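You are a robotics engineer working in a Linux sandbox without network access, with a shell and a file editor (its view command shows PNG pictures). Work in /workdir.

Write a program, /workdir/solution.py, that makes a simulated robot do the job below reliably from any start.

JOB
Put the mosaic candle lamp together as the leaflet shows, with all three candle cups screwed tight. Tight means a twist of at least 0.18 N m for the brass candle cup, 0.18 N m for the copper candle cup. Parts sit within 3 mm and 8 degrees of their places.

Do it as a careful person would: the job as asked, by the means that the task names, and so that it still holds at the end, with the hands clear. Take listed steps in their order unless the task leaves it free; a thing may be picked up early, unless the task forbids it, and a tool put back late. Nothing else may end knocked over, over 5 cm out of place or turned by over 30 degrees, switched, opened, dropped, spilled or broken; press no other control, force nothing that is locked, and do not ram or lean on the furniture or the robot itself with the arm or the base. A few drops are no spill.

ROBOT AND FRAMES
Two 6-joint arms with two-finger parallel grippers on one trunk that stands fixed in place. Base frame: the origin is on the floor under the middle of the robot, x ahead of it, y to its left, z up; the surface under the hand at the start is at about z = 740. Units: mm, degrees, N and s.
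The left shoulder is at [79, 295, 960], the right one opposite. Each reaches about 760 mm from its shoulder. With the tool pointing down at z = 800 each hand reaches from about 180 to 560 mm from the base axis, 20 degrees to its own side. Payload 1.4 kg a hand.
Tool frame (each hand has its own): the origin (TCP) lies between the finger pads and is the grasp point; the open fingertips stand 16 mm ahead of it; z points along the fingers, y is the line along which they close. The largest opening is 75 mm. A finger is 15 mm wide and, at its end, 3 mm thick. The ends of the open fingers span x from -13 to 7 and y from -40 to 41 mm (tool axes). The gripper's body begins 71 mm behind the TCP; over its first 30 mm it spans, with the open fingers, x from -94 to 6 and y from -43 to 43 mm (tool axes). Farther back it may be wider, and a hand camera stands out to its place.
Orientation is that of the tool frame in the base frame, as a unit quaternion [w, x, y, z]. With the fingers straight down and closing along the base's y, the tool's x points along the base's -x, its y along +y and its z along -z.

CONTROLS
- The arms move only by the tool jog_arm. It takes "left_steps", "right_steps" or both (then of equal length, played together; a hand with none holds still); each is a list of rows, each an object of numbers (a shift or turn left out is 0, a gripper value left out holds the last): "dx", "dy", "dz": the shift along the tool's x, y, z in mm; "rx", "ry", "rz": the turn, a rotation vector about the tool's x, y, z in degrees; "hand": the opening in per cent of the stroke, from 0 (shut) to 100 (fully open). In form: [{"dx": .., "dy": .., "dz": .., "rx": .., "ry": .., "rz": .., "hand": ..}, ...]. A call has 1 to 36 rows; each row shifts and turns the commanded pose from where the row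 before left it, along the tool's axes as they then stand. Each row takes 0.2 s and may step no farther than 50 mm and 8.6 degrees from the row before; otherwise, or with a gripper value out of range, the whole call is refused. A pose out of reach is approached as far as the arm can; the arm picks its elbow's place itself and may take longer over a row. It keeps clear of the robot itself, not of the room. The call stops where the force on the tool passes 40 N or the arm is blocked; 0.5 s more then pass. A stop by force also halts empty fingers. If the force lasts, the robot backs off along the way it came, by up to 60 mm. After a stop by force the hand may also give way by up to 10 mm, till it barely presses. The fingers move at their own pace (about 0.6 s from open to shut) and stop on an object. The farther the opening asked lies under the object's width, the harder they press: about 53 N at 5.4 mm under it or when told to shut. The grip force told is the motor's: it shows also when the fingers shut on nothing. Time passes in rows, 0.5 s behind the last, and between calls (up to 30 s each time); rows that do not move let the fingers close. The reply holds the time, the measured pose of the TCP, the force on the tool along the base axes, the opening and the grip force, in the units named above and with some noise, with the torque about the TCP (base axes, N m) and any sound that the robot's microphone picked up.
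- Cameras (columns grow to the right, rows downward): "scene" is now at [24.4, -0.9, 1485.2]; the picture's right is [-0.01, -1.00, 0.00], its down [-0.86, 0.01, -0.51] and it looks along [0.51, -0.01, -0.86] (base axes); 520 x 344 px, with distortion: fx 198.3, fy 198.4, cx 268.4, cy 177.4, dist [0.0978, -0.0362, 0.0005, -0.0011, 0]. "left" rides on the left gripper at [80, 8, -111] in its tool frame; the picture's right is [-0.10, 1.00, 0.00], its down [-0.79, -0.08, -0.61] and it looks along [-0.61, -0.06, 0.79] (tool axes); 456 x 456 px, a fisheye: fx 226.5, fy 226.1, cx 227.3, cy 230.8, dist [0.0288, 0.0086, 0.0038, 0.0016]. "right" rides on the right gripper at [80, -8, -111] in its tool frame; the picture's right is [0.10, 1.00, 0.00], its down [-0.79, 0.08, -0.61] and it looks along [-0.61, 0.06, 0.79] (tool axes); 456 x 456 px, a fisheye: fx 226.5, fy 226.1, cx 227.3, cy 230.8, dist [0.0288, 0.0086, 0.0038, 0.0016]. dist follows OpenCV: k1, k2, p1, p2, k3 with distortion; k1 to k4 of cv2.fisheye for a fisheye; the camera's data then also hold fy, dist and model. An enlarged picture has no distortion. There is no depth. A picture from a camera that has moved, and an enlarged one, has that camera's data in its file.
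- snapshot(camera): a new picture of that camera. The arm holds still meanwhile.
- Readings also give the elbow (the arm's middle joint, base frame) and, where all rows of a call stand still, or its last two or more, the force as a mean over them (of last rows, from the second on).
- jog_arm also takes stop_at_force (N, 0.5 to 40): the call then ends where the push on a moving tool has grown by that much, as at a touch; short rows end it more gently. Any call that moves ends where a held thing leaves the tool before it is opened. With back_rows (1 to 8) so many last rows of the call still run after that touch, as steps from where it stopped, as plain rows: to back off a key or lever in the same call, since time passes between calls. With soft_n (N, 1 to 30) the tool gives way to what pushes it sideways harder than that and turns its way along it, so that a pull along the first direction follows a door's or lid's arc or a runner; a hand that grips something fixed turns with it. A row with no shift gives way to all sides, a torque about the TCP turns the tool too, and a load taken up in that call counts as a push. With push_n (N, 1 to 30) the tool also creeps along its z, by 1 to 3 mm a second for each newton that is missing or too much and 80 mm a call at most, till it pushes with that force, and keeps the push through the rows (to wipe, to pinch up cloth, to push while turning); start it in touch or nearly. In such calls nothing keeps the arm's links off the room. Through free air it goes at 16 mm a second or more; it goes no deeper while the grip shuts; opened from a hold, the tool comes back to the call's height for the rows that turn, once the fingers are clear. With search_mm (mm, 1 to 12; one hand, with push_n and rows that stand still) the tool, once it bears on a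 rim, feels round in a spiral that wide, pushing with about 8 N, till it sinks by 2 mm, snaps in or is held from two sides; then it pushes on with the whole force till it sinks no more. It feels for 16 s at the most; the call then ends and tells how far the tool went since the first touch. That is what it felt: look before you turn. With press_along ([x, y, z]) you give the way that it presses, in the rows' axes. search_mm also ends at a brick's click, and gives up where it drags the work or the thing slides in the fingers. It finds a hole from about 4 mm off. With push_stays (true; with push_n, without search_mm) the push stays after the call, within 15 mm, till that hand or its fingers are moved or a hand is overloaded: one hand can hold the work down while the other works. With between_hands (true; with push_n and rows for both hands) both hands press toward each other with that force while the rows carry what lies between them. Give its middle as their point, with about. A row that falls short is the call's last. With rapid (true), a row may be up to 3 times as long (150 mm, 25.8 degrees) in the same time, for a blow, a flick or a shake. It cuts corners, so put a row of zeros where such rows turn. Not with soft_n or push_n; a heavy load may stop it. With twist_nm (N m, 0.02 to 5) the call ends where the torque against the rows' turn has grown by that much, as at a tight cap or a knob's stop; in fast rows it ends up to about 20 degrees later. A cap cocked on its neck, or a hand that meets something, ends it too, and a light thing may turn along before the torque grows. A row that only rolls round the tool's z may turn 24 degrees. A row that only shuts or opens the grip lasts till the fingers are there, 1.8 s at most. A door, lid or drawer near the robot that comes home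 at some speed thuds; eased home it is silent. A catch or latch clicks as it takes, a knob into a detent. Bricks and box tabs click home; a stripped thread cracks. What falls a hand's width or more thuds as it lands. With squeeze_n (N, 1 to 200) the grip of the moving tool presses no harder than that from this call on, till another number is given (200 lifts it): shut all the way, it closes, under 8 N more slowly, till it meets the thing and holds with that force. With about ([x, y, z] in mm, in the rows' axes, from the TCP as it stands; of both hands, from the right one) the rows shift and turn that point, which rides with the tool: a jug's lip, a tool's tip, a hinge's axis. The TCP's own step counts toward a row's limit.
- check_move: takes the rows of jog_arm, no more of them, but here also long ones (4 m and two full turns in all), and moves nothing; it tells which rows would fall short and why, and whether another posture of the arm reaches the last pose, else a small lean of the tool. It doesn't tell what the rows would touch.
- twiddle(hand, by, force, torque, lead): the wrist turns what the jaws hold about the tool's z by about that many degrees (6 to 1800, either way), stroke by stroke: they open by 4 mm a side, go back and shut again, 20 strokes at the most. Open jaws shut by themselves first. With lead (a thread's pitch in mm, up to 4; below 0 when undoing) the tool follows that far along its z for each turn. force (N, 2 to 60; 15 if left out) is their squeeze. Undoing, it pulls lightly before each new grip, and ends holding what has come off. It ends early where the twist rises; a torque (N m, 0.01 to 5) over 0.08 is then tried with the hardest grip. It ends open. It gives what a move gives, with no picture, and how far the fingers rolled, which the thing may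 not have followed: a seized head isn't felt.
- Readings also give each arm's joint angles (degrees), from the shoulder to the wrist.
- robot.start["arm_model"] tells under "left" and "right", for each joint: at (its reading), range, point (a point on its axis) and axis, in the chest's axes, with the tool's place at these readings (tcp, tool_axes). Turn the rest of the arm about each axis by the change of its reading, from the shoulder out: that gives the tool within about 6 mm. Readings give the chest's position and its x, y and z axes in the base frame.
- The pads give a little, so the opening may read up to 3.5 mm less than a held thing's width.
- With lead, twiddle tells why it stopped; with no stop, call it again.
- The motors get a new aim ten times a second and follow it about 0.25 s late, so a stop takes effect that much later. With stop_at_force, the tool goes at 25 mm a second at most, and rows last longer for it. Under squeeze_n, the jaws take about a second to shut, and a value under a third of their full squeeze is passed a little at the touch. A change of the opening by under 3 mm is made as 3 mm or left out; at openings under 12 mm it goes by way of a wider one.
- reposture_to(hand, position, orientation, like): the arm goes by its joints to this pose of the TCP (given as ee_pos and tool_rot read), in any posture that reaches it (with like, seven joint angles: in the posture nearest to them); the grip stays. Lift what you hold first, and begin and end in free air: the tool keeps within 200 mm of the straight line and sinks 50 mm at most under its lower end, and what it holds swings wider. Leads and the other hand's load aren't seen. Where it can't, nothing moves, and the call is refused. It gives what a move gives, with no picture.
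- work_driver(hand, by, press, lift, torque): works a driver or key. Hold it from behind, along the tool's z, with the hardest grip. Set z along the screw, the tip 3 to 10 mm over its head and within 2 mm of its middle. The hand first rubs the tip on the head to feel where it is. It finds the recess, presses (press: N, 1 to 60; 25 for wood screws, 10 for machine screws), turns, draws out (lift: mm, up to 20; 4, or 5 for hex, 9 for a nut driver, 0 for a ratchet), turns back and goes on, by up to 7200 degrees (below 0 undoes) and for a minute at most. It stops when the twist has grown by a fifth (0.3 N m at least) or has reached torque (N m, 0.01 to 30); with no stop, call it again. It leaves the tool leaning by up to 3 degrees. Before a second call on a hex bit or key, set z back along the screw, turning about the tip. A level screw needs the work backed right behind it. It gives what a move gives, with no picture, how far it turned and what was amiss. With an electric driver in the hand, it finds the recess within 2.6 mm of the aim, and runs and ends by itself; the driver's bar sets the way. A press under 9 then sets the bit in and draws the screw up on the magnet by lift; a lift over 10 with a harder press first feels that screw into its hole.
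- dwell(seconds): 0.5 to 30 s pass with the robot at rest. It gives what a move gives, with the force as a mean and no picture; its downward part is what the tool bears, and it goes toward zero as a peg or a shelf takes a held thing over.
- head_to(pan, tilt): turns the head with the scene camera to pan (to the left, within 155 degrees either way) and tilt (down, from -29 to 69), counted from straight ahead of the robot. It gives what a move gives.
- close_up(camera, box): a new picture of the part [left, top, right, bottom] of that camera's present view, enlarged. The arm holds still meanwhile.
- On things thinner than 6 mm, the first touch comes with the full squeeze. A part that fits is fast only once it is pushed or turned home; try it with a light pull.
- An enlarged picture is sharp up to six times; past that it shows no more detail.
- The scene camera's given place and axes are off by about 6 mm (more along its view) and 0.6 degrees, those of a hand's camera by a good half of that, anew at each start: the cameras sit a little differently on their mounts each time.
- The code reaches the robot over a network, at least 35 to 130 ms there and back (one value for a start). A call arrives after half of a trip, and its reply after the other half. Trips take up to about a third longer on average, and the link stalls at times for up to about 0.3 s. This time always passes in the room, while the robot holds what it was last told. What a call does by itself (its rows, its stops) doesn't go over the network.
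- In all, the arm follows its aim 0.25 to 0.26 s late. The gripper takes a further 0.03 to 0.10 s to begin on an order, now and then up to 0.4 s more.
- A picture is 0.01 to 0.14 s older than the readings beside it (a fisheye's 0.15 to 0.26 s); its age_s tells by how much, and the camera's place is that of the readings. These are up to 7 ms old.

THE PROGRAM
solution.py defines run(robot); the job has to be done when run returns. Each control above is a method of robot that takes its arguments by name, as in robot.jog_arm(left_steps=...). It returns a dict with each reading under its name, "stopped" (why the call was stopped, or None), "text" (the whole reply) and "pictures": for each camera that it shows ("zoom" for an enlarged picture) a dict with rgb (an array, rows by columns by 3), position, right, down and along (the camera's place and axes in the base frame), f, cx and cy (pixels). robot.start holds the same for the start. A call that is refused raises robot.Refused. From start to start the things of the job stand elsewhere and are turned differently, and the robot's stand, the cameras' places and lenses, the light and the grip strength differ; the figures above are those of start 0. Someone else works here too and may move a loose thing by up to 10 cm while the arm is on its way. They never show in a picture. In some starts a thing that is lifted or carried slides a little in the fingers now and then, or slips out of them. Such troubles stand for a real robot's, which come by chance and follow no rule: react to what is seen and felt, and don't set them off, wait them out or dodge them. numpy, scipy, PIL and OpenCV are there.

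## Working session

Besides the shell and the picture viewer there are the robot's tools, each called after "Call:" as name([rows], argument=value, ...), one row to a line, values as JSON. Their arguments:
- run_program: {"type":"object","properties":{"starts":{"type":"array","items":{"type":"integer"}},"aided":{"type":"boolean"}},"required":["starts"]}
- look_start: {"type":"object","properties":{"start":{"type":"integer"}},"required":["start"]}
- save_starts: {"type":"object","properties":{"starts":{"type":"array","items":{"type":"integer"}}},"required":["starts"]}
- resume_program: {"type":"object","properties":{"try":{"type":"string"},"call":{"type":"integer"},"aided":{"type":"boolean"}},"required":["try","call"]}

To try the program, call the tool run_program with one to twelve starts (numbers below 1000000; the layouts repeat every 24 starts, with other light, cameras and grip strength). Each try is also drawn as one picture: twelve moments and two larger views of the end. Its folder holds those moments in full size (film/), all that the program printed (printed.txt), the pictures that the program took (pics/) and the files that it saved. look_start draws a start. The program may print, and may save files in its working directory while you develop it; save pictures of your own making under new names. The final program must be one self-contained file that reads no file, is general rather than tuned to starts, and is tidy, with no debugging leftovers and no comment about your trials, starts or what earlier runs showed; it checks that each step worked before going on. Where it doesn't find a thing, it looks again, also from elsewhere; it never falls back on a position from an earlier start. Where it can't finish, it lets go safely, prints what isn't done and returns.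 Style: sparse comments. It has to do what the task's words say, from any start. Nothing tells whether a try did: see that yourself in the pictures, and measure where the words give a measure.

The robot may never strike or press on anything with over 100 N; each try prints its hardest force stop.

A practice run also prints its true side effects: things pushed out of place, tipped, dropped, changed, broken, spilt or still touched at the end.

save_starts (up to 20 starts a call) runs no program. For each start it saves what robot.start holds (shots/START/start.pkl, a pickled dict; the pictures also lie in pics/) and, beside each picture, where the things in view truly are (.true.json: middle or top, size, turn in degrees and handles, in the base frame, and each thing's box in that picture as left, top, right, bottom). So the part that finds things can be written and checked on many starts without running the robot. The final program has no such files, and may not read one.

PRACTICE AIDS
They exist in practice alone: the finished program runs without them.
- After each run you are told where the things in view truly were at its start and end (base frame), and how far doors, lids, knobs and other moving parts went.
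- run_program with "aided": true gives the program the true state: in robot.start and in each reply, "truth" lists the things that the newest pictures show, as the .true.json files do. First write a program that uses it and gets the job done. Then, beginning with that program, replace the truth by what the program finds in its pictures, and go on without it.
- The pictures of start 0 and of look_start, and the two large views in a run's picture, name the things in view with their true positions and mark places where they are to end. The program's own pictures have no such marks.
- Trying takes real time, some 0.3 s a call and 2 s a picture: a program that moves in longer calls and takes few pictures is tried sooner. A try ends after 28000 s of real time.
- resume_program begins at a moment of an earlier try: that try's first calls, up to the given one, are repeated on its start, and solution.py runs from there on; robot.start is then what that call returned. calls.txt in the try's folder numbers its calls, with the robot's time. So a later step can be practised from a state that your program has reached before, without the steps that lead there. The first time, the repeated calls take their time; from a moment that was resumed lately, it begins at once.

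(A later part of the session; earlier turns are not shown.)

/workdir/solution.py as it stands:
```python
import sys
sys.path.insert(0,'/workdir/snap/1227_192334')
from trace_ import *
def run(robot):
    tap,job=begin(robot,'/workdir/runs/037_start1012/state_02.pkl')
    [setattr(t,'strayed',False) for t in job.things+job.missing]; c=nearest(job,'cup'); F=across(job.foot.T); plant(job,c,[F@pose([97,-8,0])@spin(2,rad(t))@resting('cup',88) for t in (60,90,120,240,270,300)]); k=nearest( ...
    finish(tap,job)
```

```bash
cd /workdir; ./build.sh final; python3 -m pyflakes solution.py 2>&1 | head; awk '{ if (length($0)>140) c++ } END {print c, "lines over 140"}' solution.py; awk '{print length($0)}' solution.py | sort -n | tail -3; cat src/30_vision.py src/40_belief.py
```

```text
  2314  14896 115764 solution.py
python3.13: No module named pyflakes
15 lines over 140
149
149
151


# ---------------------------------------------------------------- fitting shapes to pictures

COLOUR_AXES = np.array([[1, 0, -1], [-.65, 1.3, -.65], [.2, .2, .2]], np.float32).T
FINGER = np.array([(x, y, z) for x, z, thick in ((7, 16, 3), (-6, 16, 3), (7, -8, 7), (7, -70, 27), (-94, -70, 27), (-94, -58, 9))
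                   for y in (0, thick)], float)
HOUSING = np.array([(x, y, z) for x, z in ((-94, -200), (-94, -58), (-30, -58), (7, -66), (7, -200)) for y in (-60, 60)], float)


def sample(image, U):
    U = U.astype(np.float32)
    return cv2.remap(image, U[..., 0], U[..., 1], cv2.INTER_LINEAR, borderMode=cv2.BORDER_REPLICATE)


def hull_planes(corners, margin):
    planes = ConvexHull(corners).equations
    return planes[:, :3], planes[:, 3] - margin


class View:
    """A picture with its camera; screens are convex bodies (the own gripper) that hide what lies behind."""

    def __init__(self, picture, frame=HERE, screens=()):
        self.picture, self.rgb, self.screens = picture, picture["rgb"], screens
        u, _, v = np.linalg.svd(np.c_[picture["right"], picture["down"], picture["along"]])
        self.T = frame @ pose(picture["position"], u @ v)
        self.f, self.middle = picture["f"], np.array([picture["cx"], picture["cy"]])
        self.size = np.array(self.rgb.shape[1::-1])
        self.layers = {}

    @property
    def eye(self):
        return self.T[:3, 3]

    def layer(self, blur):
        if blur not in self.layers:
            self.layers[blur] = cv2.GaussianBlur(self.rgb.astype(np.float32), (0, 0), blur) @ COLOUR_AXES
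        return self.layers[blur]

    def project(self, X):
        v = (X - self.eye) @ self.T[:3, :3]
        model, k = self.picture.get("model"), self.picture.get("dist")
        if model == "fisheye":
            a = np.arctan2(norm(v[..., :2], axis=-1), v[..., 2])[..., None]
            flat = unit(v[..., :2]) * a * np.polyval([*k[::-1], 1], a * a)
        else:
            flat = v[..., :2] / np.maximum(v[..., 2:], 1)
            if model == "radial":
                flat = flat * np.polyval([k[1], k[0], 1], np.minimum((flat ** 2).sum(-1, keepdims=True), 2.6))
        return flat * [self.f, self.picture.get("fy", self.f)] + self.middle

    def shows(self, X, border=4):
        U = self.project(X)
        seen = ((U > border) & (U < self.size - border)).all(-1)
        if self.picture.get("model") == "fisheye":
            seen &= norm(U - self.middle, axis=-1) < 215
        for normals, offsets in self.screens:
            here, there = X @ normals.T + offsets, normals @ self.eye + offsets
            t = here / (here - there + 1e-12)
            enter = np.where(there < here, t, 0).max(1).clip(0)
            leave = np.where(there > here, t, 1).min(1).clip(max=1)
            seen &= enter >= leave
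        return seen

    def probe(self, U, across, reach):
        """Distance to the likeliest edge along each normal, and how clear that edge is."""
        pace = max(1, round(reach / 8))
        k = np.arange(-np.ceil(reach / pace) - 2, np.ceil(reach / pace) + 3) * pace
        line = U[:, None] + across[:, None] * k[:, None]
        along = across[:, None, ::-1] * [1, -1] * pace
        colour = sum(sample(self.layer(.8 * pace), line + along * w) for w in (-1.5, 0, 1.5)) / 3
        light = colour[..., 2].mean(1, keepdims=True) / .6 + 25
        slope, k = norm(colour[:, 2:] - colour[:, :-2], axis=2) / light, k[1:-1]
        peak = (slope[:, 1:-1] >= slope[:, 2:]) & (slope[:, 1:-1] > slope[:, :-2])
        score = np.minimum(slope[:, 1:-1], .3) * peak * np.exp(-1.4 * (k[1:-1] / reach) ** 2)
        i, j = np.arange(len(U)), score.argmax(1) + 1
        a, b, c = slope[i, j - 1], slope[i, j], slope[i, j + 1]
        offset = k[j] + pace * np.clip(.5 * (a - c) / np.minimum(a - 2 * b + c, -1e-9), -.5, .5)
        return offset, np.clip((b - .02) / .07, 0, 1) * (score.max(1) > 0)

    def slide(self, U, across, reach):
        """Shift of the whole outline, in pixels, that lays it best on the picture's edges."""
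        pace = max(1, round(reach / 24))
        F = self.layer(.9 * pace)
        F = F / (cv2.blur(F[..., 2], (6 * pace + 1,) * 2)[..., None] / .6 + 25) * pace / 4
        pick = np.linspace(0, len(U) - 1, min(len(U), 200)).astype(int)
        k = np.arange(-(reach // pace), reach // pace + 1) * pace
        shifts = np.stack(np.meshgrid(k, k), -1).reshape(-1, 2)
        gx, gy = (sample(cv2.Sobel(F, -1, *d), U[pick, None] + shifts) for d in ((1, 0), (0, 1)))
        mx, my = across[pick, 0, None, None], across[pick, 1, None, None]
        score = np.clip(norm(gx * mx + gy * my, axis=2) - norm(gx * my - gy * mx, axis=2), 0, .15).mean(0)
        return shifts[(score * (1 - .15 * (norm(shifts, axis=1) / max(reach, 1)) ** 2)).argmax()]


def solids(kind, T):
    return [(shape, T @ offset) for shape, offset in SHAPES[kind]]


def outline(view, bodies, others=(), border=4):
    """Edge points and tangents of the bodies that the view should show."""
    out = [np.zeros((0, 6))]
    for shape, T in bodies:
        eye = apply(inv(T), view.eye)
        middle = (shape.low + shape.high) / 2
        span = norm(shape.high - shape.low) / 2 * view.f / max(norm(eye - middle), 30)
        if (np.abs(view.project(apply(T, middle)) - view.size / 2) < view.size / 2 + 2 * span - min(border, 0)).all():
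            E = shape.edges(eye, max(.7, 4.5 * norm(eye - middle) / view.f))
            out.append(np.c_[apply(T, E[:, :3]), E[:, 3:] @ T[:3, :3].T])
    E = np.vstack(out)
    E = E[view.shows(E[:, :3], border)]
    for shape, T in [*bodies, *others]:
        back = inv(T)
        E = E[~hides(shape, apply(back, E[:, :3]), apply(back, view.eye))]
    return E


def imaged(view, E):
    U = view.project(E[:, :3])
    return U, unit((view.project(E[:, :3] + .1 * E[:, 3:]) - U)[:, ::-1] * [1, -1])


class Fit:
    """Rigid motion M that lays the bodies on the pictures' edges. The prior is the covariance of
    that motion about the pivot; search is how far off, in mm, the bodies may appear."""

    def __init__(self, views, bodies, pivot, prior, search=0, fixed=(), moving=(), start=HERE):
        self.M, self.pivot, self.match, self.count = start, np.asarray(pivot, float), 0.0, 0
        self.views, self.bodies, self.fixed, self.moving = views, bodies, fixed, moving
        self.prior = np.linalg.inv(prior if np.ndim(prior) == 2 else np.diag(np.square(prior, dtype=float)))
        self.info = np.zeros((6, 6))
        if search:
            self.jump(views[0], search)
        for stage in ((9, 6), (5, 4), (3, 3)):
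            edges = [self.edges(view) for view in views]
            self.count = sum(map(len, edges))
            if self.count < 12:
                return
            for reach in stage:
                self.step(edges, reach)

    def edges(self, view, border=4):
        moved = [[(shape, self.M @ T) for shape, T in group] for group in (self.bodies, self.moving)]
        E, back = outline(view, moved[0], [*moved[1], *self.fixed], border), inv(self.M)
        return np.c_[apply(back, E[:, :3]), E[:, 3:] @ back[:3, :3].T]

    def moved(self, E):
        return np.c_[apply(self.M, E[:, :3]), E[:, 3:] @ self.M[:3, :3].T]

    def jump(self, view, search):
        E = self.moved(self.edges(view, -20))
        if len(E) >= 12:
            scale = np.mean((E[:, :3] - view.eye) @ view.T[:3, 2]) / view.f
            self.M = pose(view.T[:3, :2] @ view.slide(*imaged(view, E), search / scale) * scale) @ self.M

    def step(self, edges, reach):
        centre, rows = apply(self.M, self.pivot), []
        for view, E in zip(self.views, edges):
            if len(E):
                E = self.moved(E)
                U, across = imaged(view, E)
                J = np.stack([((view.project(E[:, :3] + .01 * a) - U) * across).sum(1) * 100 for a in np.eye(3)], 1)
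                rows.append(np.c_[J, np.cross(E[:, :3] - centre, J), np.c_[view.probe(U, across, reach)]])
        rows = np.vstack(rows)
        J, offset, clear = rows[:, :6], rows[:, 6], rows[:, 7]
        x, done = np.zeros(6), twist(self.M, self.pivot)
        for width in (1, .6, .4, .4, .4):
            w = clear / (1 + ((offset - J @ x) / (reach * width)) ** 2) ** 2 * (1.5 / reach) ** 2
            self.info = J.T @ (J * w[:, None])
            x = np.linalg.solve(self.info + self.prior, J.T @ (w * offset) - self.prior @ done)
        self.M = nudge(x, centre) @ self.M
        self.match = float((clear * (np.abs(offset - J @ x) < 1.3)).mean())


def rod_scores(view, base, turns):
    """How well each turn of the rod accounts for the upright edges of its square and its round part."""
    toward, across = heading(view.eye - base), np.arange(-9, 9, .1)
    frame, edges = pose(base) @ spin(2, toward), []
    for z in (84, 120):
        X = np.stack(np.broadcast_arrays(0, across[:, None], np.linspace(z, z + 24, 40)), -1)
        strip = sample(view.layer(1.2), view.project(apply(frame, X))).mean(1)
        slope = norm(np.gradient(strip, axis=0), axis=1) / (strip[:, 2].mean() + 10)
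        edges.append(slope / (slope + .02))
    corners = wrap(turns - toward + np.pi / 4, np.pi / 2)[:, None] + rad([-90, 0, 90])
    places = np.sin(corners) / (1 / np.hypot(4, 4) - np.cos(corners) / norm((view.eye - base)[:2]))
    weights = np.ones_like(places)
    weights[:, 1] = (np.diff(places).min(1) / .7).clip(0, 1)
    return np.max([(weights * np.interp(places + shift, across, edges[0])).sum(1) + np.interp([shift - 3.9, shift + 3.9], across, edges[1]).sum()
                   for shift in np.arange(-1.5, 1.55, .1)], 0)


def gripper_screens(tool, gap):
    fingers = [(FINGER + [0, gap / 2, 0]) * [1, s, 1] for s in (1, -1)]
    return [hull_planes(apply(tool, corners), 1.2) for corners in (*fingers, HOUSING)]


# ---------------------------------------------------------------- what is known of arms, cameras and things

# Per arm: joint offsets, sag of the two wrist joints, the arm's mount, the hand camera's mount.
ARM_GUESS = np.r_[np.zeros(6), rad([.45, .5]), 0, 0, 0, 0, rad(-1), 0, np.zeros(6)]
ARM_DOUBT = np.r_[rad([.7, 1, 1.3, 2.5, 2, 2, .3, .3]), 15, 10, 6, rad([.4, .4, .5]), 2.5, 2.5, 3.5, rad([.3, .3, .3])]
SCENE_DOUBT = np.r_[5, 5, 9, rad([.5, .5, .5])]
LENS = np.array([80.4, 7.9, -110.9])


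def droop(side, q, x):
    """True less read joint angles."""
    F = frames(side, q)
    weight = apply(F[6], [[-35, 0, -115]])[..., 0, :]
    load = [np.cross(weight - F[j][..., :3, 3], -EZ)[..., None, :] @ axis[..., None] / 100
            for j, axis in ((3, F[3][..., :3, 1]), (4, side * F[4][..., :3, 2]))]
    return x[:6] + (load[0] * x[6] * np.eye(6)[3] + load[1] * x[7] * np.eye(6)[4])[..., 0, :]


def true_tool(side, q, x):
    return nudge(x[8:14], shoulder(side)) @ frames(side, q + droop(side, q, x))[6]


class Belief:
    """Kalman filter over the errors of arms and cameras and the places (x, y, turn) of things."""

    def __init__(self):
        self.x, self.P = np.zeros(0), np.zeros((0, 0))

    def add(self, guess, doubt):
        first = len(self.x)
        self.x, self.P = np.r_[self.x, guess], np.pad(self.P, (0, len(guess)))
        slot = np.arange(first, len(self.x))
        self.reset(slot, guess, doubt)
        return slot

    def reset(self, slot, guess, doubt):
        self.x[slot], self.P[slot], self.P[:, slot] = guess, 0, 0
        self.P[slot, slot] = np.square(doubt)

    def slopes(self, slot, model, pivot):
        """How the twist of a modelled pose about the pivot depends on the state."""
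        H, x = np.zeros((6, len(self.x))), self.x[slot]
        back = inv(model(x))
        H[:, slot] = np.transpose([twist(model(x + d) @ back, pivot) for d in np.eye(len(x)) * 1e-5]) * 1e5
        return H

    def learn(self, H, spread, found, left):
        """Takes in a twist that was expected within spread and is now known within left."""
        gain = self.P @ H.T @ np.linalg.inv(spread)
        self.x = self.x + gain @ found
        self.P = self.P - gain @ (spread - left) @ gain.T
        self.P = (self.P + self.P.T) / 2
```

Call:
run_program(starts=[1032,1033,1034,1035,1036,1037,1038,1039,1040,1041,1042,1043], aided=false)

```text
start 1032: the program ran to its end; ended at 1961 s after 1368 calls; force stops 0; side effects: none; picture: runs/044_start1032/film.png
truly, at the start (base frame, mm): lamp foot middle [551.0, 66.0, 826.0], turned 158.0 degrees; brass bell middle [315.0, 102.0, 753.0], turned -36.0 degrees; painted ball middle [444.0, 223.0, 762.0], turned 76.0 degrees; arm bar middle [638.0, 380.0, 752.0], turned 91.0 degrees; brass column middle [314.0, -72.0, 762.0], turned -115.0 degrees; drip pan middle [412.0, 447.0, 746.0], turned 72.0 degrees; short candle middle [414.0, -78.0, 761.0], turned -155.0 degrees; blue mosaic shade middle [577.0, -92.0, 780.0], turned 2.0 degrees; drip pan middle [262.0, 261.0, 746.0], turned 96.0 degrees; short candle middle [423.0, 157.0, 761.0], turned -99.0 degrees; blue mosaic shade middle [693.0, -252.0, 780.0], turned -42.0 degrees; drip pan middle [567.0, 275.0, 746.0], turned -1.0 degrees; short candle middle [382.0, -320.0, 761.0], turned 63.0 degrees; red mosaic shade middle [491.0, -124.0, 780.0], turned -101.0 degrees; brass candle cup middle [672.0, -86.0, 754.0], turned 140.0 degrees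; brass candle cup middle [673.0, -160.0, 754.0], turned 72.0 degrees
truly, at the end (base frame, mm): lamp foot middle [269.0, 23.0, 826.0], turned 158.0 degrees; brass bell middle [269.0, 22.0, 785.0], turned -146.0 degrees; painted ball middle [268.0, 23.0, 820.0], turned 38.0 degrees; arm bar middle [269.0, 22.0, 854.0], turned 67.0 degrees; brass column middle [269.0, 23.0, 876.0], turned -77.0 degrees; drip pan middle [307.0, 110.0, 860.0], turned -164.0 degrees; short candle middle [269.0, 23.0, 940.0], turned -168.0 degrees; blue mosaic shade middle [307.0, 109.0, 898.0], turned 87.0 degrees; drip pan middle [232.0, -64.0, 860.0], turned -57.0 degrees; short candle middle [306.0, 109.0, 895.0], turned -130.0 degrees; blue mosaic shade middle [230.0, -65.0, 898.0], turned -22.0 degrees; drip pan middle [269.0, 23.0, 905.0], turned -49.0 degrees; short candle middle [232.0, -65.0, 895.0], turned -179.0 degrees; red mosaic shade middle [269.0, 24.0, 943.0], turned -91.0 degrees
The lamp is put together and its three cups are tight.

start 1033: the program ran to its end; ended at 1914 s after 1334 calls; force stops 0; side effects: none; picture: runs/044_start1033/film.png
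truly, at the start (base frame, mm): lamp foot middle [688.0, -194.0, 826.0], turned -141.0 degrees; brass bell middle [382.0, 365.0, 753.0], turned 95.0 degrees; painted ball middle [362.0, 15.0, 762.0], turned 30.0 degrees; arm bar middle [547.0, -4.0, 752.0], turned -161.0 degrees; brass column middle [503.0, -191.0, 762.0], turned 169.0 degrees; drip pan middle [571.0, 205.0, 746.0], turned -105.0 degrees; short candle middle [477.0, -248.0, 761.0], turned -159.0 degrees; blue mosaic shade middle [660.0, -363.0, 780.0], turned 51.0 degrees; drip pan middle [420.0, 148.0, 746.0], turned -40.0 degrees; short candle middle [656.0, 87.0, 761.0], turned -127.0 degrees; blue mosaic shade middle [333.0, -77.0, 780.0], turned -178.0 degrees; drip pan middle [536.0, 304.0, 746.0], turned 9.0 degrees; short candle middle [489.0, -509.0, 761.0], turned 160.0 degrees; red mosaic shade middle [548.0, -479.0, 780.0], turned -175.0 degrees; brass candle cup middle [530.0, -315.0, 754.0], turned 137.0 degrees; brass candle cup middle [489.0, -408.0, 754.0], turned 119.0 degrees
truly, at the end (base frame, mm): lamp foot middle [287.0, -4.0, 826.0], turned -97.0 degrees; brass bell middle [287.0, -4.0, 785.0], turned -113.0 degrees; painted ball middle [288.0, -4.0, 820.0], turned -52.0 degrees; arm bar middle [287.0, -3.0, 854.0], turned -97.0 degrees; brass column middle [288.0, -4.0, 876.0], turned -132.0 degrees; drip pan middle [288.0, -4.0, 905.0], turned -112.0 degrees; short candle middle [287.0, -4.0, 940.0], turned -175.0 degrees; blue mosaic shade middle [276.0, -96.0, 898.0], turned -178.0 degrees; drip pan middle [276.0, -97.0, 860.0], turned -26.0 degrees; short candle middle [299.0, 91.0, 895.0], turned 170.0 degrees; blue mosaic shade middle [299.0, 92.0, 898.0],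 turned -141.0 degrees; drip pan middle [299.0, 90.0, 860.0], turned -38.0 degrees; short candle middle [276.0, -97.0, 895.0], turned -154.0 degrees; red mosaic shade middle [288.0, -3.0, 943.0], turned -81.0 degrees
The lamp is put together and its three cups are tight.

start 1034: the program ran to its end; ended at 2028 s after 1345 calls; force stops 0; side effects: none; picture: runs/044_start1034/film.png
truly, at the start (base frame, mm): lamp foot middle [500.0, 30.0, 826.0], turned -90.0 degrees; brass bell middle [505.0, 331.0, 753.0], turned -79.0 degrees; painted ball middle [394.0, 214.0, 762.0], turned -8.0 degrees; arm bar middle [720.0, -1.0, 752.0], turned -165.0 degrees; brass column middle [709.0, 90.0, 762.0], turned -47.0 degrees; drip pan middle [555.0, 182.0, 746.0], turned 157.0 degrees; short candle middle [600.0, -310.0, 761.0], turned 74.0 degrees; blue mosaic shade middle [343.0, -157.0, 780.0], turned -125.0 degrees; drip pan middle [309.0, 12.0, 746.0], turned -165.0 degrees; short candle middle [475.0, -345.0, 761.0], turned -171.0 degrees; blue mosaic shade middle [540.0, -201.0, 780.0], turned 1.0 degrees; drip pan middle [453.0, 428.0, 746.0], turned 7.0 degrees; short candle middle [333.0, -57.0, 761.0], turned -169.0 degrees; red mosaic shade middle [614.0, -110.0, 780.0], turned 75.0 degrees; brass candle cup middle [382.0, -49.0, 754.0], turned 16.0 degrees; brass candle cup middle [735.0, -125.0, 754.0], turned 39.0 degrees
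truly, at the end (base frame, mm): lamp foot middle [292.0, 54.0, 826.0], turned -105.0 degrees; brass bell middle [292.0, 54.0, 785.0], turned 80.0 degrees; painted ball middle [292.0, 54.0, 820.0], turned 151.0 degrees; arm bar middle [292.0, 54.0, 854.0], turned -102.0 degrees; brass column middle [292.0, 55.0, 876.0], turned -113.0 degrees; drip pan middle [272.0, -39.0, 860.0], turned 96.0 degrees; short candle middle [291.0, 54.0, 940.0], turned -178.0 degrees; blue mosaic shade middle [312.0, 146.0, 898.0], turned -107.0 degrees; drip pan middle [292.0, 55.0, 905.0], turned 125.0 degrees; short candle middle [272.0, -39.0, 895.0], turned -124.0 degrees; blue mosaic shade middle [273.0, -38.0, 898.0], turned 41.0 degrees; drip pan middle [311.0, 147.0, 860.0], turned 145.0 degrees; short candle middle [311.0, 147.0, 895.0], turned -122.0 degrees; red mosaic shade middle [293.0, 55.0, 943.0], turned 145.0 degrees; brass candle cup middle [272.0, -39.0, 875.0], turned -87.0 degrees
The lamp is put together and its three cups are tight.

start 1035: the program ran to its end; ended at 2011 s after 1420 calls; force stops 0; side effects: none; picture: runs/044_start1035/film.png
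truly, at the start (base frame, mm): lamp foot middle [365.0, 64.0, 826.0], turned -66.0 degrees; brass bell middle [394.0, -120.0, 753.0], turned 3.0 degrees; painted ball middle [577.0, 135.0, 762.0], turned -16.0 degrees; arm bar middle [420.0, 420.0, 752.0], turned 169.0 degrees; brass column middle [503.0, -72.0, 762.0], turned -124.0 degrees; drip pan middle [550.0, 303.0, 746.0], turned -149.0 degrees; short candle middle [649.0, -326.0, 761.0], turned -90.0 degrees; blue mosaic shade middle [686.0, -25.0, 780.0], turned 2.0 degrees; drip pan middle [447.0, 292.0, 746.0], turned 169.0 degrees; short candle middle [445.0, -370.0, 761.0], turned -3.0 degrees; blue mosaic shade middle [511.0, -233.0, 780.0], turned -2.0 degrees; drip pan middle [643.0, 308.0, 746.0], turned 176.0 degrees; short candle middle [495.0, 27.0, 761.0], turned -115.0 degrees; red mosaic shade middle [273.0, -326.0, 780.0], turned -57.0 degrees; brass candle cup middle [634.0, 45.0, 754.0], turned 88.0 degrees; brass candle cup middle [474.0, -143.0, 754.0], turned -166.0 degrees
truly, at the end (base frame, mm): lamp foot middle [290.0, -4.0, 826.0], turned -95.0 degrees; brass bell middle [290.0, -4.0, 785.0], turned 17.0 degrees; painted ball middle [291.0, -5.0, 820.0], turned -51.0 degrees; arm bar middle [291.0, -4.0, 854.0], turned 84.0 degrees; brass column middle [291.0, -4.0, 876.0], turned -97.0 degrees; drip pan middle [290.0, -4.0, 905.0], turned 155.0 degrees; short candle middle [290.0, -4.0, 940.0], turned -26.0 degrees; blue mosaic shade middle [301.0, 90.0, 898.0], turned 106.0 degrees; drip pan middle [281.0, -98.0, 860.0], turned -169.0 degrees; short candle middle [282.0, -99.0, 895.0], turned 74.0 degrees; blue mosaic shade middle [282.0, -99.0, 898.0], turned 17.0 degrees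; drip pan middle [300.0, 90.0, 860.0], turned 120.0 degrees; short candle middle [300.0, 91.0, 895.0], turned -40.0 degrees; red mosaic shade middle [291.0, -4.0, 943.0], turned -83.0 degrees; brass candle cup middle [300.0, 90.0, 875.0], turned 177.0 degrees; brass candle cup middle [282.0, -99.0, 875.0], turned -84.0 degrees
The lamp is put together and its three cups are tight.

start 1036: the program ran to its end; ended at 2196 s after 1507 calls; force stops 0; side effects: none; picture: runs/044_start1036/film.png
truly, at the start (base frame, mm): lamp foot middle [475.0, -76.0, 826.0], turned 7.0 degrees; brass bell middle [286.0, 381.0, 753.0], turned -37.0 degrees; painted ball middle [568.0, 309.0, 762.0], turned -14.0 degrees; arm bar middle [710.0, 36.0, 752.0], turned -79.0 degrees; brass column middle [431.0, 185.0, 762.0], turned -44.0 degrees; drip pan middle [420.0, 457.0, 746.0], turned -134.0 degrees; short candle middle [371.0, 87.0, 761.0], turned 34.0 degrees; blue mosaic shade middle [287.0, 23.0, 780.0], turned 14.0 degrees; drip pan middle [225.0, 135.0, 746.0], turned 104.0 degrees; short candle middle [594.0, -22.0, 761.0], turned 44.0 degrees; blue mosaic shade middle [552.0, -259.0, 780.0], turned -91.0 degrees; drip pan middle [598.0, 448.0, 746.0], turned -12.0 degrees; short candle middle [406.0, -321.0, 761.0], turned -51.0 degrees; red mosaic shade middle [781.0, -153.0, 780.0], turned -112.0 degrees; brass candle cup middle [637.0, 39.0, 754.0], turned 118.0 degrees; brass candle cup middle [389.0, -215.0, 754.0], turned -69.0 degrees
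truly, at the end (base frame, mm): lamp foot middle [294.0, -34.0, 826.0], turned 22.0 degrees; brass bell middle [294.0, -35.0, 785.0], turned 75.0 degrees; painted ball middle [293.0, -35.0, 820.0], turned -106.0 degrees; arm bar middle [294.0, -35.0, 854.0], turned -67.0 degrees; brass column middle [295.0, -35.0, 876.0], turned -62.0 degrees; drip pan middle [258.0, 53.0, 860.0], turned 178.0 degrees; short candle middle [257.0, 53.0, 895.0], turned 87.0 degrees; blue mosaic shade middle [332.0, -123.0, 898.0], turned 154.0 degrees; drip pan middle [331.0, -122.0, 860.0], turned 108.0 degrees; short candle middle [294.0, -35.0, 940.0], turned 95.0 degrees; blue mosaic shade middle [257.0, 53.0, 898.0], turned -40.0 degrees; drip pan middle [295.0, -35.0, 905.0], turned 20.0 degrees; short candle middle [331.0, -122.0, 895.0], turned -107.0 degrees; red mosaic shade middle [296.0, -33.0, 943.0], turned -59.0 degrees; brass candle cup middle [258.0, 53.0, 875.0], turned 173.0 degrees
The lamp is put together and its three cups are tight.

start 1037: the program ran to its end; ended at 1934 s after 1384 calls; force stops 0; side effects: none; picture: runs/044_start1037/film.png
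truly, at the start (base frame, mm): lamp foot middle [643.0, -83.0, 826.0], turned 140.0 degrees; brass bell middle [494.0, -38.0, 753.0], turned 51.0 degrees; painted ball middle [503.0, 214.0, 762.0], turned 129.0 degrees; arm bar middle [633.0, 232.0, 752.0], turned -99.0 degrees; brass column middle [663.0, 65.0, 762.0], turned -56.0 degrees; drip pan middle [439.0, 449.0, 746.0], turned -52.0 degrees; short candle middle [436.0, 176.0, 761.0], turned 73.0 degrees; blue mosaic shade middle [287.0, -23.0, 780.0], turned 101.0 degrees; drip pan middle [325.0, 289.0, 746.0], turned 123.0 degrees; short candle middle [410.0, -246.0, 761.0], turned 7.0 degrees; blue mosaic shade middle [605.0, -402.0, 780.0], turned 60.0 degrees; drip pan middle [531.0, 98.0, 746.0], turned 149.0 degrees; short candle middle [491.0, -141.0, 761.0], turned 91.0 degrees; red mosaic shade middle [317.0, -204.0, 780.0], turned 174.0 degrees; brass candle cup middle [511.0, -316.0, 754.0], turned 18.0 degrees; brass candle cup middle [461.0, -196.0, 754.0], turned 167.0 degrees
truly, at the end (base frame, mm): lamp foot middle [289.0, 29.0, 826.0], turned 95.0 degrees; brass bell middle [288.0, 30.0, 785.0], turned 102.0 degrees; painted ball middle [289.0, 29.0, 820.0], turned 92.0 degrees; arm bar middle [289.0, 29.0, 854.0], turned 94.0 degrees; brass column middle [289.0, 29.0, 876.0], turned -62.0 degrees; drip pan middle [283.0, 124.0, 860.0], turned -118.0 degrees; short candle middle [282.0, 124.0, 895.0], turned 49.0 degrees; blue mosaic shade middle [283.0, 124.0, 898.0], turned -161.0 degrees; drip pan middle [289.0, 30.0, 905.0], turned 128.0 degrees; short candle middle [297.0, -65.0, 895.0], turned 71.0 degrees; blue mosaic shade middle [298.0, -64.0, 898.0], turned 105.0 degrees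; drip pan middle [297.0, -65.0, 860.0], turned 124.0 degrees; short candle middle [289.0, 29.0, 940.0], turned 101.0 degrees; red mosaic shade middle [290.0, 30.0, 943.0], turned 149.0 degrees; brass candle cup middle [282.0, 124.0, 875.0], turned -126.0 degrees
The lamp is put together and its three cups are tight.

start 1038: the program ran to its end; ended at 1950 s after 1363 calls; force stops 0; side effects: none; picture: runs/044_start1038/film.png
truly, at the start (base frame, mm): lamp foot middle [486.0, -92.0, 826.0], turned 1.0 degrees; brass bell middle [335.0, -97.0, 753.0], turned -1.0 degrees; painted ball middle [451.0, 141.0, 762.0], turned -153.0 degrees; arm bar middle [256.0, 271.0, 752.0], turned 114.0 degrees; brass column middle [444.0, 364.0, 762.0], turned -109.0 degrees; drip pan middle [500.0, 263.0, 746.0], turned -177.0 degrees; short candle middle [746.0, -141.0, 761.0], turned 73.0 degrees; blue mosaic shade middle [653.0, -181.0, 780.0], turned 141.0 degrees; drip pan middle [594.0, 143.0, 746.0], turned -33.0 degrees; short candle middle [479.0, 28.0, 761.0], turned -6.0 degrees; blue mosaic shade middle [662.0, -458.0, 780.0], turned 9.0 degrees; drip pan middle [595.0, 281.0, 746.0], turned -49.0 degrees; short candle middle [405.0, -313.0, 761.0], turned 113.0 degrees; red mosaic shade middle [477.0, -233.0, 780.0], turned -103.0 degrees; brass candle cup middle [269.0, -378.0, 754.0], turned -22.0 degrees; brass candle cup middle [568.0, -202.0, 754.0], turned -76.0 degrees
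truly, at the end (base frame, mm): lamp foot middle [294.0, -4.0, 826.0], turned 27.0 degrees; brass bell middle [293.0, -4.0, 785.0], turned -123.0 degrees; painted ball middle [293.0, -5.0, 820.0], turned -177.0 degrees; arm bar middle [294.0, -4.0, 854.0], turned 117.0 degrees; brass column middle [294.0, -4.0, 876.0], turned 149.0 degrees; drip pan middle [294.0, -4.0, 905.0], turned 89.0 degrees; short candle middle [294.0, -4.0, 940.0], turned 159.0 degrees; blue mosaic shade middle [252.0, 82.0, 898.0], turned -143.0 degrees; drip pan middle [337.0, -88.0, 860.0], turned -85.0 degrees; short candle middle [252.0, 81.0, 895.0], turned -10.0 degrees; blue mosaic shade middle [337.0, -87.0, 898.0], turned 97.0 degrees; drip pan middle [251.0, 80.0, 860.0], turned -133.0 degrees; short candle middle [337.0, -88.0, 895.0], turned 149.0 degrees; red mosaic shade middle [295.0, -3.0, 943.0], turned -46.0 degrees; brass candle cup middle [337.0, -89.0, 875.0], turned -126.0 degrees
The lamp is put together and its three cups are tight.

start 1039: the program ran to its end; ended at 1923 s after 1338 calls; force stops 0; side effects: none; picture: runs/044_start1039/film.png
truly, at the start (base frame, mm): lamp foot middle [608.0, 52.0, 826.0], turned 92.0 degrees; brass bell middle [315.0, 121.0, 753.0], turned -108.0 degrees; painted ball middle [412.0, 220.0, 762.0], turned 43.0 degrees; arm bar middle [634.0, 290.0, 752.0], turned -86.0 degrees; brass column middle [438.0, -63.0, 762.0], turned 173.0 degrees; drip pan middle [333.0, 412.0, 746.0], turned 179.0 degrees; short candle middle [727.0, -59.0, 761.0], turned 37.0 degrees; blue mosaic shade middle [731.0, -167.0, 780.0], turned -2.0 degrees; drip pan middle [528.0, 315.0, 746.0], turned 10.0 degrees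; short candle middle [409.0, -20.0, 761.0], turned 152.0 degrees; blue mosaic shade middle [306.0, -125.0, 780.0], turned 51.0 degrees; drip pan middle [514.0, 452.0, 746.0], turned 16.0 degrees; short candle middle [518.0, -245.0, 761.0], turned 134.0 degrees; red mosaic shade middle [624.0, -310.0, 780.0], turned -129.0 degrees; brass candle cup middle [446.0, 119.0, 754.0], turned 114.0 degrees; brass candle cup middle [547.0, -188.0, 754.0], turned 95.0 degrees
truly, at the end (base frame, mm): lamp foot middle [313.0, 7.0, 826.0], turned 46.0 degrees; brass bell middle [312.0, 7.0, 785.0], turned -132.0 degrees; painted ball middle [312.0, 7.0, 820.0], turned -141.0 degrees; arm bar middle [312.0, 7.0, 854.0], turned 46.0 degrees; brass column middle [312.0, 8.0, 876.0], turned -152.0 degrees; drip pan middle [312.0, 8.0, 905.0], turned 165.0 degrees; short candle middle [379.0, 75.0, 895.0], turned 84.0 degrees; blue mosaic shade middle [245.0, -59.0, 898.0], turned 83.0 degrees; drip pan middle [246.0, -60.0, 860.0], turned -56.0 degrees; short candle middle [246.0, -60.0, 895.0], turned -64.0 degrees; blue mosaic shade middle [379.0, 77.0, 898.0], turned -14.0 degrees; drip pan middle [379.0, 75.0, 860.0], turned -138.0 degrees; short candle middle [312.0, 7.0, 940.0], turned -140.0 degrees; red mosaic shade middle [314.0, 9.0, 943.0], turned -63.0 degrees; brass candle cup middle [246.0, -60.0, 875.0], turned -24.0 degrees; copper candle cup middle [313.0, 7.0, 920.0], turned 93.0 degrees
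The lamp is put together and its three cups are tight.

start 1040: the program ran to its end; ended at 2056 s after 1452 calls; force stops 0; side effects: none; picture: runs/044_start1040/film.png
truly, at the start (base frame, mm): lamp foot middle [686.0, -13.0, 826.0], turned -16.0 degrees; brass bell middle [422.0, -31.0, 753.0], turned -153.0 degrees; painted ball middle [543.0, 51.0, 762.0], turned -175.0 degrees; arm bar middle [641.0, 314.0, 752.0], turned -94.0 degrees; brass column middle [444.0, 195.0, 762.0], turned -169.0 degrees; drip pan middle [437.0, 339.0, 746.0], turned -122.0 degrees; short candle middle [444.0, 50.0, 761.0], turned -67.0 degrees; blue mosaic shade middle [406.0, -220.0, 780.0], turned -130.0 degrees; drip pan middle [549.0, 172.0, 746.0], turned -111.0 degrees; short candle middle [561.0, -101.0, 761.0], turned 57.0 degrees; blue mosaic shade middle [283.0, -60.0, 780.0], turned -46.0 degrees; drip pan middle [309.0, 150.0, 746.0], turned 175.0 degrees; short candle middle [517.0, -380.0, 761.0], turned -1.0 degrees; red mosaic shade middle [387.0, -345.0, 780.0], turned 179.0 degrees; brass candle cup middle [406.0, 109.0, 754.0], turned 8.0 degrees; brass candle cup middle [495.0, -498.0, 754.0], turned -32.0 degrees
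truly, at the end (base frame, mm): lamp foot middle [284.0, -31.0, 826.0], turned -10.0 degrees; brass bell middle [283.0, -31.0, 785.0], turned -38.0 degrees; painted ball middle [284.0, -31.0, 820.0], turned 153.0 degrees; arm bar middle [284.0, -31.0, 854.0], turned 81.0 degrees; brass column middle [284.0, -31.0, 876.0], turned 162.0 degrees; drip pan middle [300.0, 63.0, 860.0], turned 178.0 degrees; short candle middle [299.0, 63.0, 895.0], turned -89.0 degrees; blue mosaic shade middle [300.0, 64.0, 898.0], turned -139.0 degrees; drip pan middle [284.0, -30.0, 905.0], turned -111.0 degrees; short candle middle [268.0, -124.0, 895.0], turned 47.0 degrees; blue mosaic shade middle [269.0, -123.0, 898.0], turned 75.0 degrees; drip pan middle [269.0, -124.0, 860.0], turned 154.0 degrees; short candle middle [284.0, -31.0, 940.0], turned 69.0 degrees; red mosaic shade middle [285.0, -29.0, 943.0], turned -80.0 degrees
The lamp is put together and its three cups are tight.

start 1041: the program ran to its end; ended at 2012 s after 1438 calls; force stops 0; side effects: none; picture: runs/044_start1041/film.png
truly, at the start (base frame, mm): lamp foot middle [502.0, 68.0, 826.0], turned -92.0 degrees; brass bell middle [442.0, -106.0, 753.0], turned -115.0 degrees; painted ball middle [311.0, 68.0, 762.0], turned 147.0 degrees; arm bar middle [534.0, 197.0, 752.0], turned 169.0 degrees; brass column middle [615.0, -22.0, 762.0], turned 72.0 degrees; drip pan middle [395.0, 459.0, 746.0], turned 17.0 degrees; short candle middle [651.0, -258.0, 761.0], turned -99.0 degrees; blue mosaic shade middle [727.0, 59.0, 780.0], turned 43.0 degrees; drip pan middle [350.0, 216.0, 746.0], turned -129.0 degrees; short candle middle [576.0, -201.0, 761.0], turned -102.0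 degrees; blue mosaic shade middle [727.0, -356.0, 780.0], turned -49.0 degrees; drip pan middle [566.0, 322.0, 746.0], turned -29.0 degrees; short candle middle [384.0, -197.0, 761.0], turned -85.0 degrees; red mosaic shade middle [704.0, -55.0, 780.0], turned -66.0 degrees; brass candle cup middle [629.0, -165.0, 754.0], turned 43.0 degrees; brass candle cup middle [356.0, -28.0, 754.0], turned -167.0 degrees
truly, at the end (base frame, mm): lamp foot middle [292.0, 7.0, 826.0], turned -117.0 degrees; brass bell middle [292.0, 7.0, 785.0], turned 68.0 degrees; painted ball middle [293.0, 6.0, 820.0], turned 115.0 degrees; arm bar middle [292.0, 7.0, 854.0], turned 63.0 degrees; brass column middle [292.0, 7.0, 876.0], turned 124.0 degrees; drip pan middle [335.0, 91.0, 860.0], turned -169.0 degrees; short candle middle [248.0, -78.0, 895.0], turned -18.0 degrees; blue mosaic shade middle [335.0, 91.0, 898.0], turned 25.0 degrees; drip pan middle [248.0, -78.0, 860.0], turned 105.0 degrees; short candle middle [292.0, 6.0, 940.0], turned 13.0 degrees; blue mosaic shade middle [248.0, -78.0, 898.0], turned -45.0 degrees; drip pan middle [292.0, 7.0, 905.0], turned -86.0 degrees; short candle middle [336.0, 91.0, 895.0], turned -32.0 degrees; red mosaic shade middle [292.0, 8.0, 943.0], turned 14.0 degrees
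The lamp is put together and its three cups are tight.

start 1042: the program ran to its end; ended at 2011 s after 1431 calls; force stops 0; side effects: none; picture: runs/044_start1042/film.png
truly, at the start (base frame, mm): lamp foot middle [507.0, 37.0, 826.0], turned -90.0 degrees; brass bell middle [391.0, 26.0, 753.0], turned 73.0 degrees; painted ball middle [525.0, 210.0, 762.0], turned -29.0 degrees; arm bar middle [546.0, 409.0, 752.0], turned -33.0 degrees; brass column middle [643.0, 185.0, 762.0], turned 26.0 degrees; drip pan middle [302.0, 27.0, 746.0], turned -174.0 degrees; short candle middle [382.0, -51.0, 761.0], turned 77.0 degrees; blue mosaic shade middle [577.0, -118.0, 780.0], turned 11.0 degrees; drip pan middle [667.0, 83.0, 746.0], turned -28.0 degrees; short candle middle [723.0, 10.0, 761.0], turned -120.0 degrees; blue mosaic shade middle [570.0, -225.0, 780.0], turned 83.0 degrees; drip pan middle [320.0, 319.0, 746.0], turned 151.0 degrees; short candle middle [477.0, -178.0, 761.0], turned 12.0 degrees; red mosaic shade middle [509.0, -456.0, 780.0], turned 6.0 degrees; brass candle cup middle [650.0, -213.0, 754.0], turned 122.0 degrees; brass candle cup middle [492.0, -293.0, 754.0], turned -62.0 degrees
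truly, at the end (base frame, mm): lamp foot middle [286.0, 60.0, 826.0], turned -89.0 degrees; brass bell middle [287.0, 59.0, 785.0], turned 83.0 degrees; painted ball middle [287.0, 60.0, 820.0], turned 142.0 degrees; arm bar middle [287.0, 59.0, 854.0], turned -88.0 degrees; brass column middle [287.0, 60.0, 876.0], turned -63.0 degrees; drip pan middle [287.0, 60.0, 905.0], turned -53.0 degrees; short candle middle [286.0, 60.0, 940.0], turned 127.0 degrees; blue mosaic shade middle [284.0, 155.0, 898.0], turned 22.0 degrees; drip pan middle [289.0, -36.0, 860.0], turned 84.0 degrees; short candle middle [283.0, 154.0, 895.0], turned -10.0 degrees; blue mosaic shade middle [289.0, -36.0, 898.0], turned 114.0 degrees; drip pan middle [284.0, 154.0, 860.0], turned 33.0 degrees; short candle middle [290.0, -36.0, 895.0], turned 50.0 degrees; red mosaic shade middle [287.0, 61.0, 943.0], turned 133.0 degrees; brass candle cup middle [290.0, -36.0, 875.0], turned 128.0 degrees; copper candle cup middle [286.0, 60.0, 920.0], turned 178.0 degrees
The lamp is put together and its three cups are tight.

start 1043: the program ran to its end; ended at 1955 s after 1359 calls; force stops 0; side effects: none; picture: runs/044_start1043/film.png
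truly, at the start (base frame, mm): lamp foot middle [683.0, 82.0, 826.0], turned 162.0 degrees; brass bell middle [282.0, 163.0, 753.0], turned -60.0 degrees; painted ball middle [445.0, 365.0, 762.0], turned -90.0 degrees; arm bar middle [642.0, 320.0, 752.0], turned -98.0 degrees; brass column middle [367.0, 559.0, 762.0], turned -134.0 degrees; drip pan middle [535.0, 472.0, 746.0], turned -68.0 degrees; short candle middle [390.0, 220.0, 761.0], turned 17.0 degrees; blue mosaic shade middle [320.0, 28.0, 780.0], turned 93.0 degrees; drip pan middle [550.0, 365.0, 746.0], turned 35.0 degrees; short candle middle [570.0, -329.0, 761.0], turned -83.0 degrees; blue mosaic shade middle [431.0, 56.0, 780.0], turned 155.0 degrees; drip pan middle [478.0, 265.0, 746.0], turned 11.0 degrees; short candle middle [374.0, -208.0, 761.0], turned -105.0 degrees; red mosaic shade middle [599.0, -240.0, 780.0], turned -122.0 degrees; brass candle cup middle [508.0, -103.0, 754.0], turned 0.0 degrees; brass candle cup middle [508.0, -175.0, 754.0], turned -93.0 degrees
truly, at the end (base frame, mm): lamp foot middle [311.0, 40.0, 826.0], turned 137.0 degrees; brass bell middle [311.0, 39.0, 785.0], turned 154.0 degrees; painted ball middle [312.0, 39.0, 820.0], turned 6.0 degrees; arm bar middle [311.0, 39.0, 854.0], turned 48.0 degrees; brass column middle [311.0, 39.0, 876.0], turned 104.0 degrees; drip pan middle [375.0, 109.0, 860.0], turned -148.0 degrees; blue mosaic shade middle [248.0, -31.0, 898.0], turned 171.0 degrees; drip pan middle [311.0, 39.0, 905.0], turned 3.0 degrees; short candle middle [247.0, -30.0, 895.0], turned -7.0 degrees; blue mosaic shade middle [376.0, 109.0, 898.0], turned 12.0 degrees; drip pan middle [247.0, -30.0, 860.0], turned -43.0 degrees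; short candle middle [311.0, 40.0, 940.0], turned -78.0 degrees; red mosaic shade middle [312.0, 40.0, 943.0], turned -115.0 degrees
The lamp is put together and its three cups are tight.
```

```bash
cd /workdir; cp solution.py sol_v044.py; cp -r src /tmp/src_v044; ls runs/044_start1034 | head -20; head -5 runs/044_start1034/calls.txt | cut -c1-300; for d in runs/044_start*; do echo $d $(grep -c "left the tool" $d/calls.txt) $(grep -c head_to $d/calls.txt) $(grep -ciE "thud|crack" $d/calls.txt); done
```

```text
calls.txt
film
film.png
pics
printed.txt
solution.py
1 3.0 s jog_arm
2 6.3 s jog_arm
3 7.5 s head_to
4 8.6 s dwell
5 8.7 s snapshot
runs/044_start1032 0 1 0
runs/044_start1033 0 3 0
runs/044_start1034 0 1 0
runs/044_start1035 0 3 0
runs/044_start1036 0 4 0
runs/044_start1037 0 3 0
runs/044_start1038 0 1 0
runs/044_start1039 0 1 0
runs/044_start1040 0 1 0
runs/044_start1041 0 3 0
runs/044_start1042 0 2 0
runs/044_start1043 0 1 0
```

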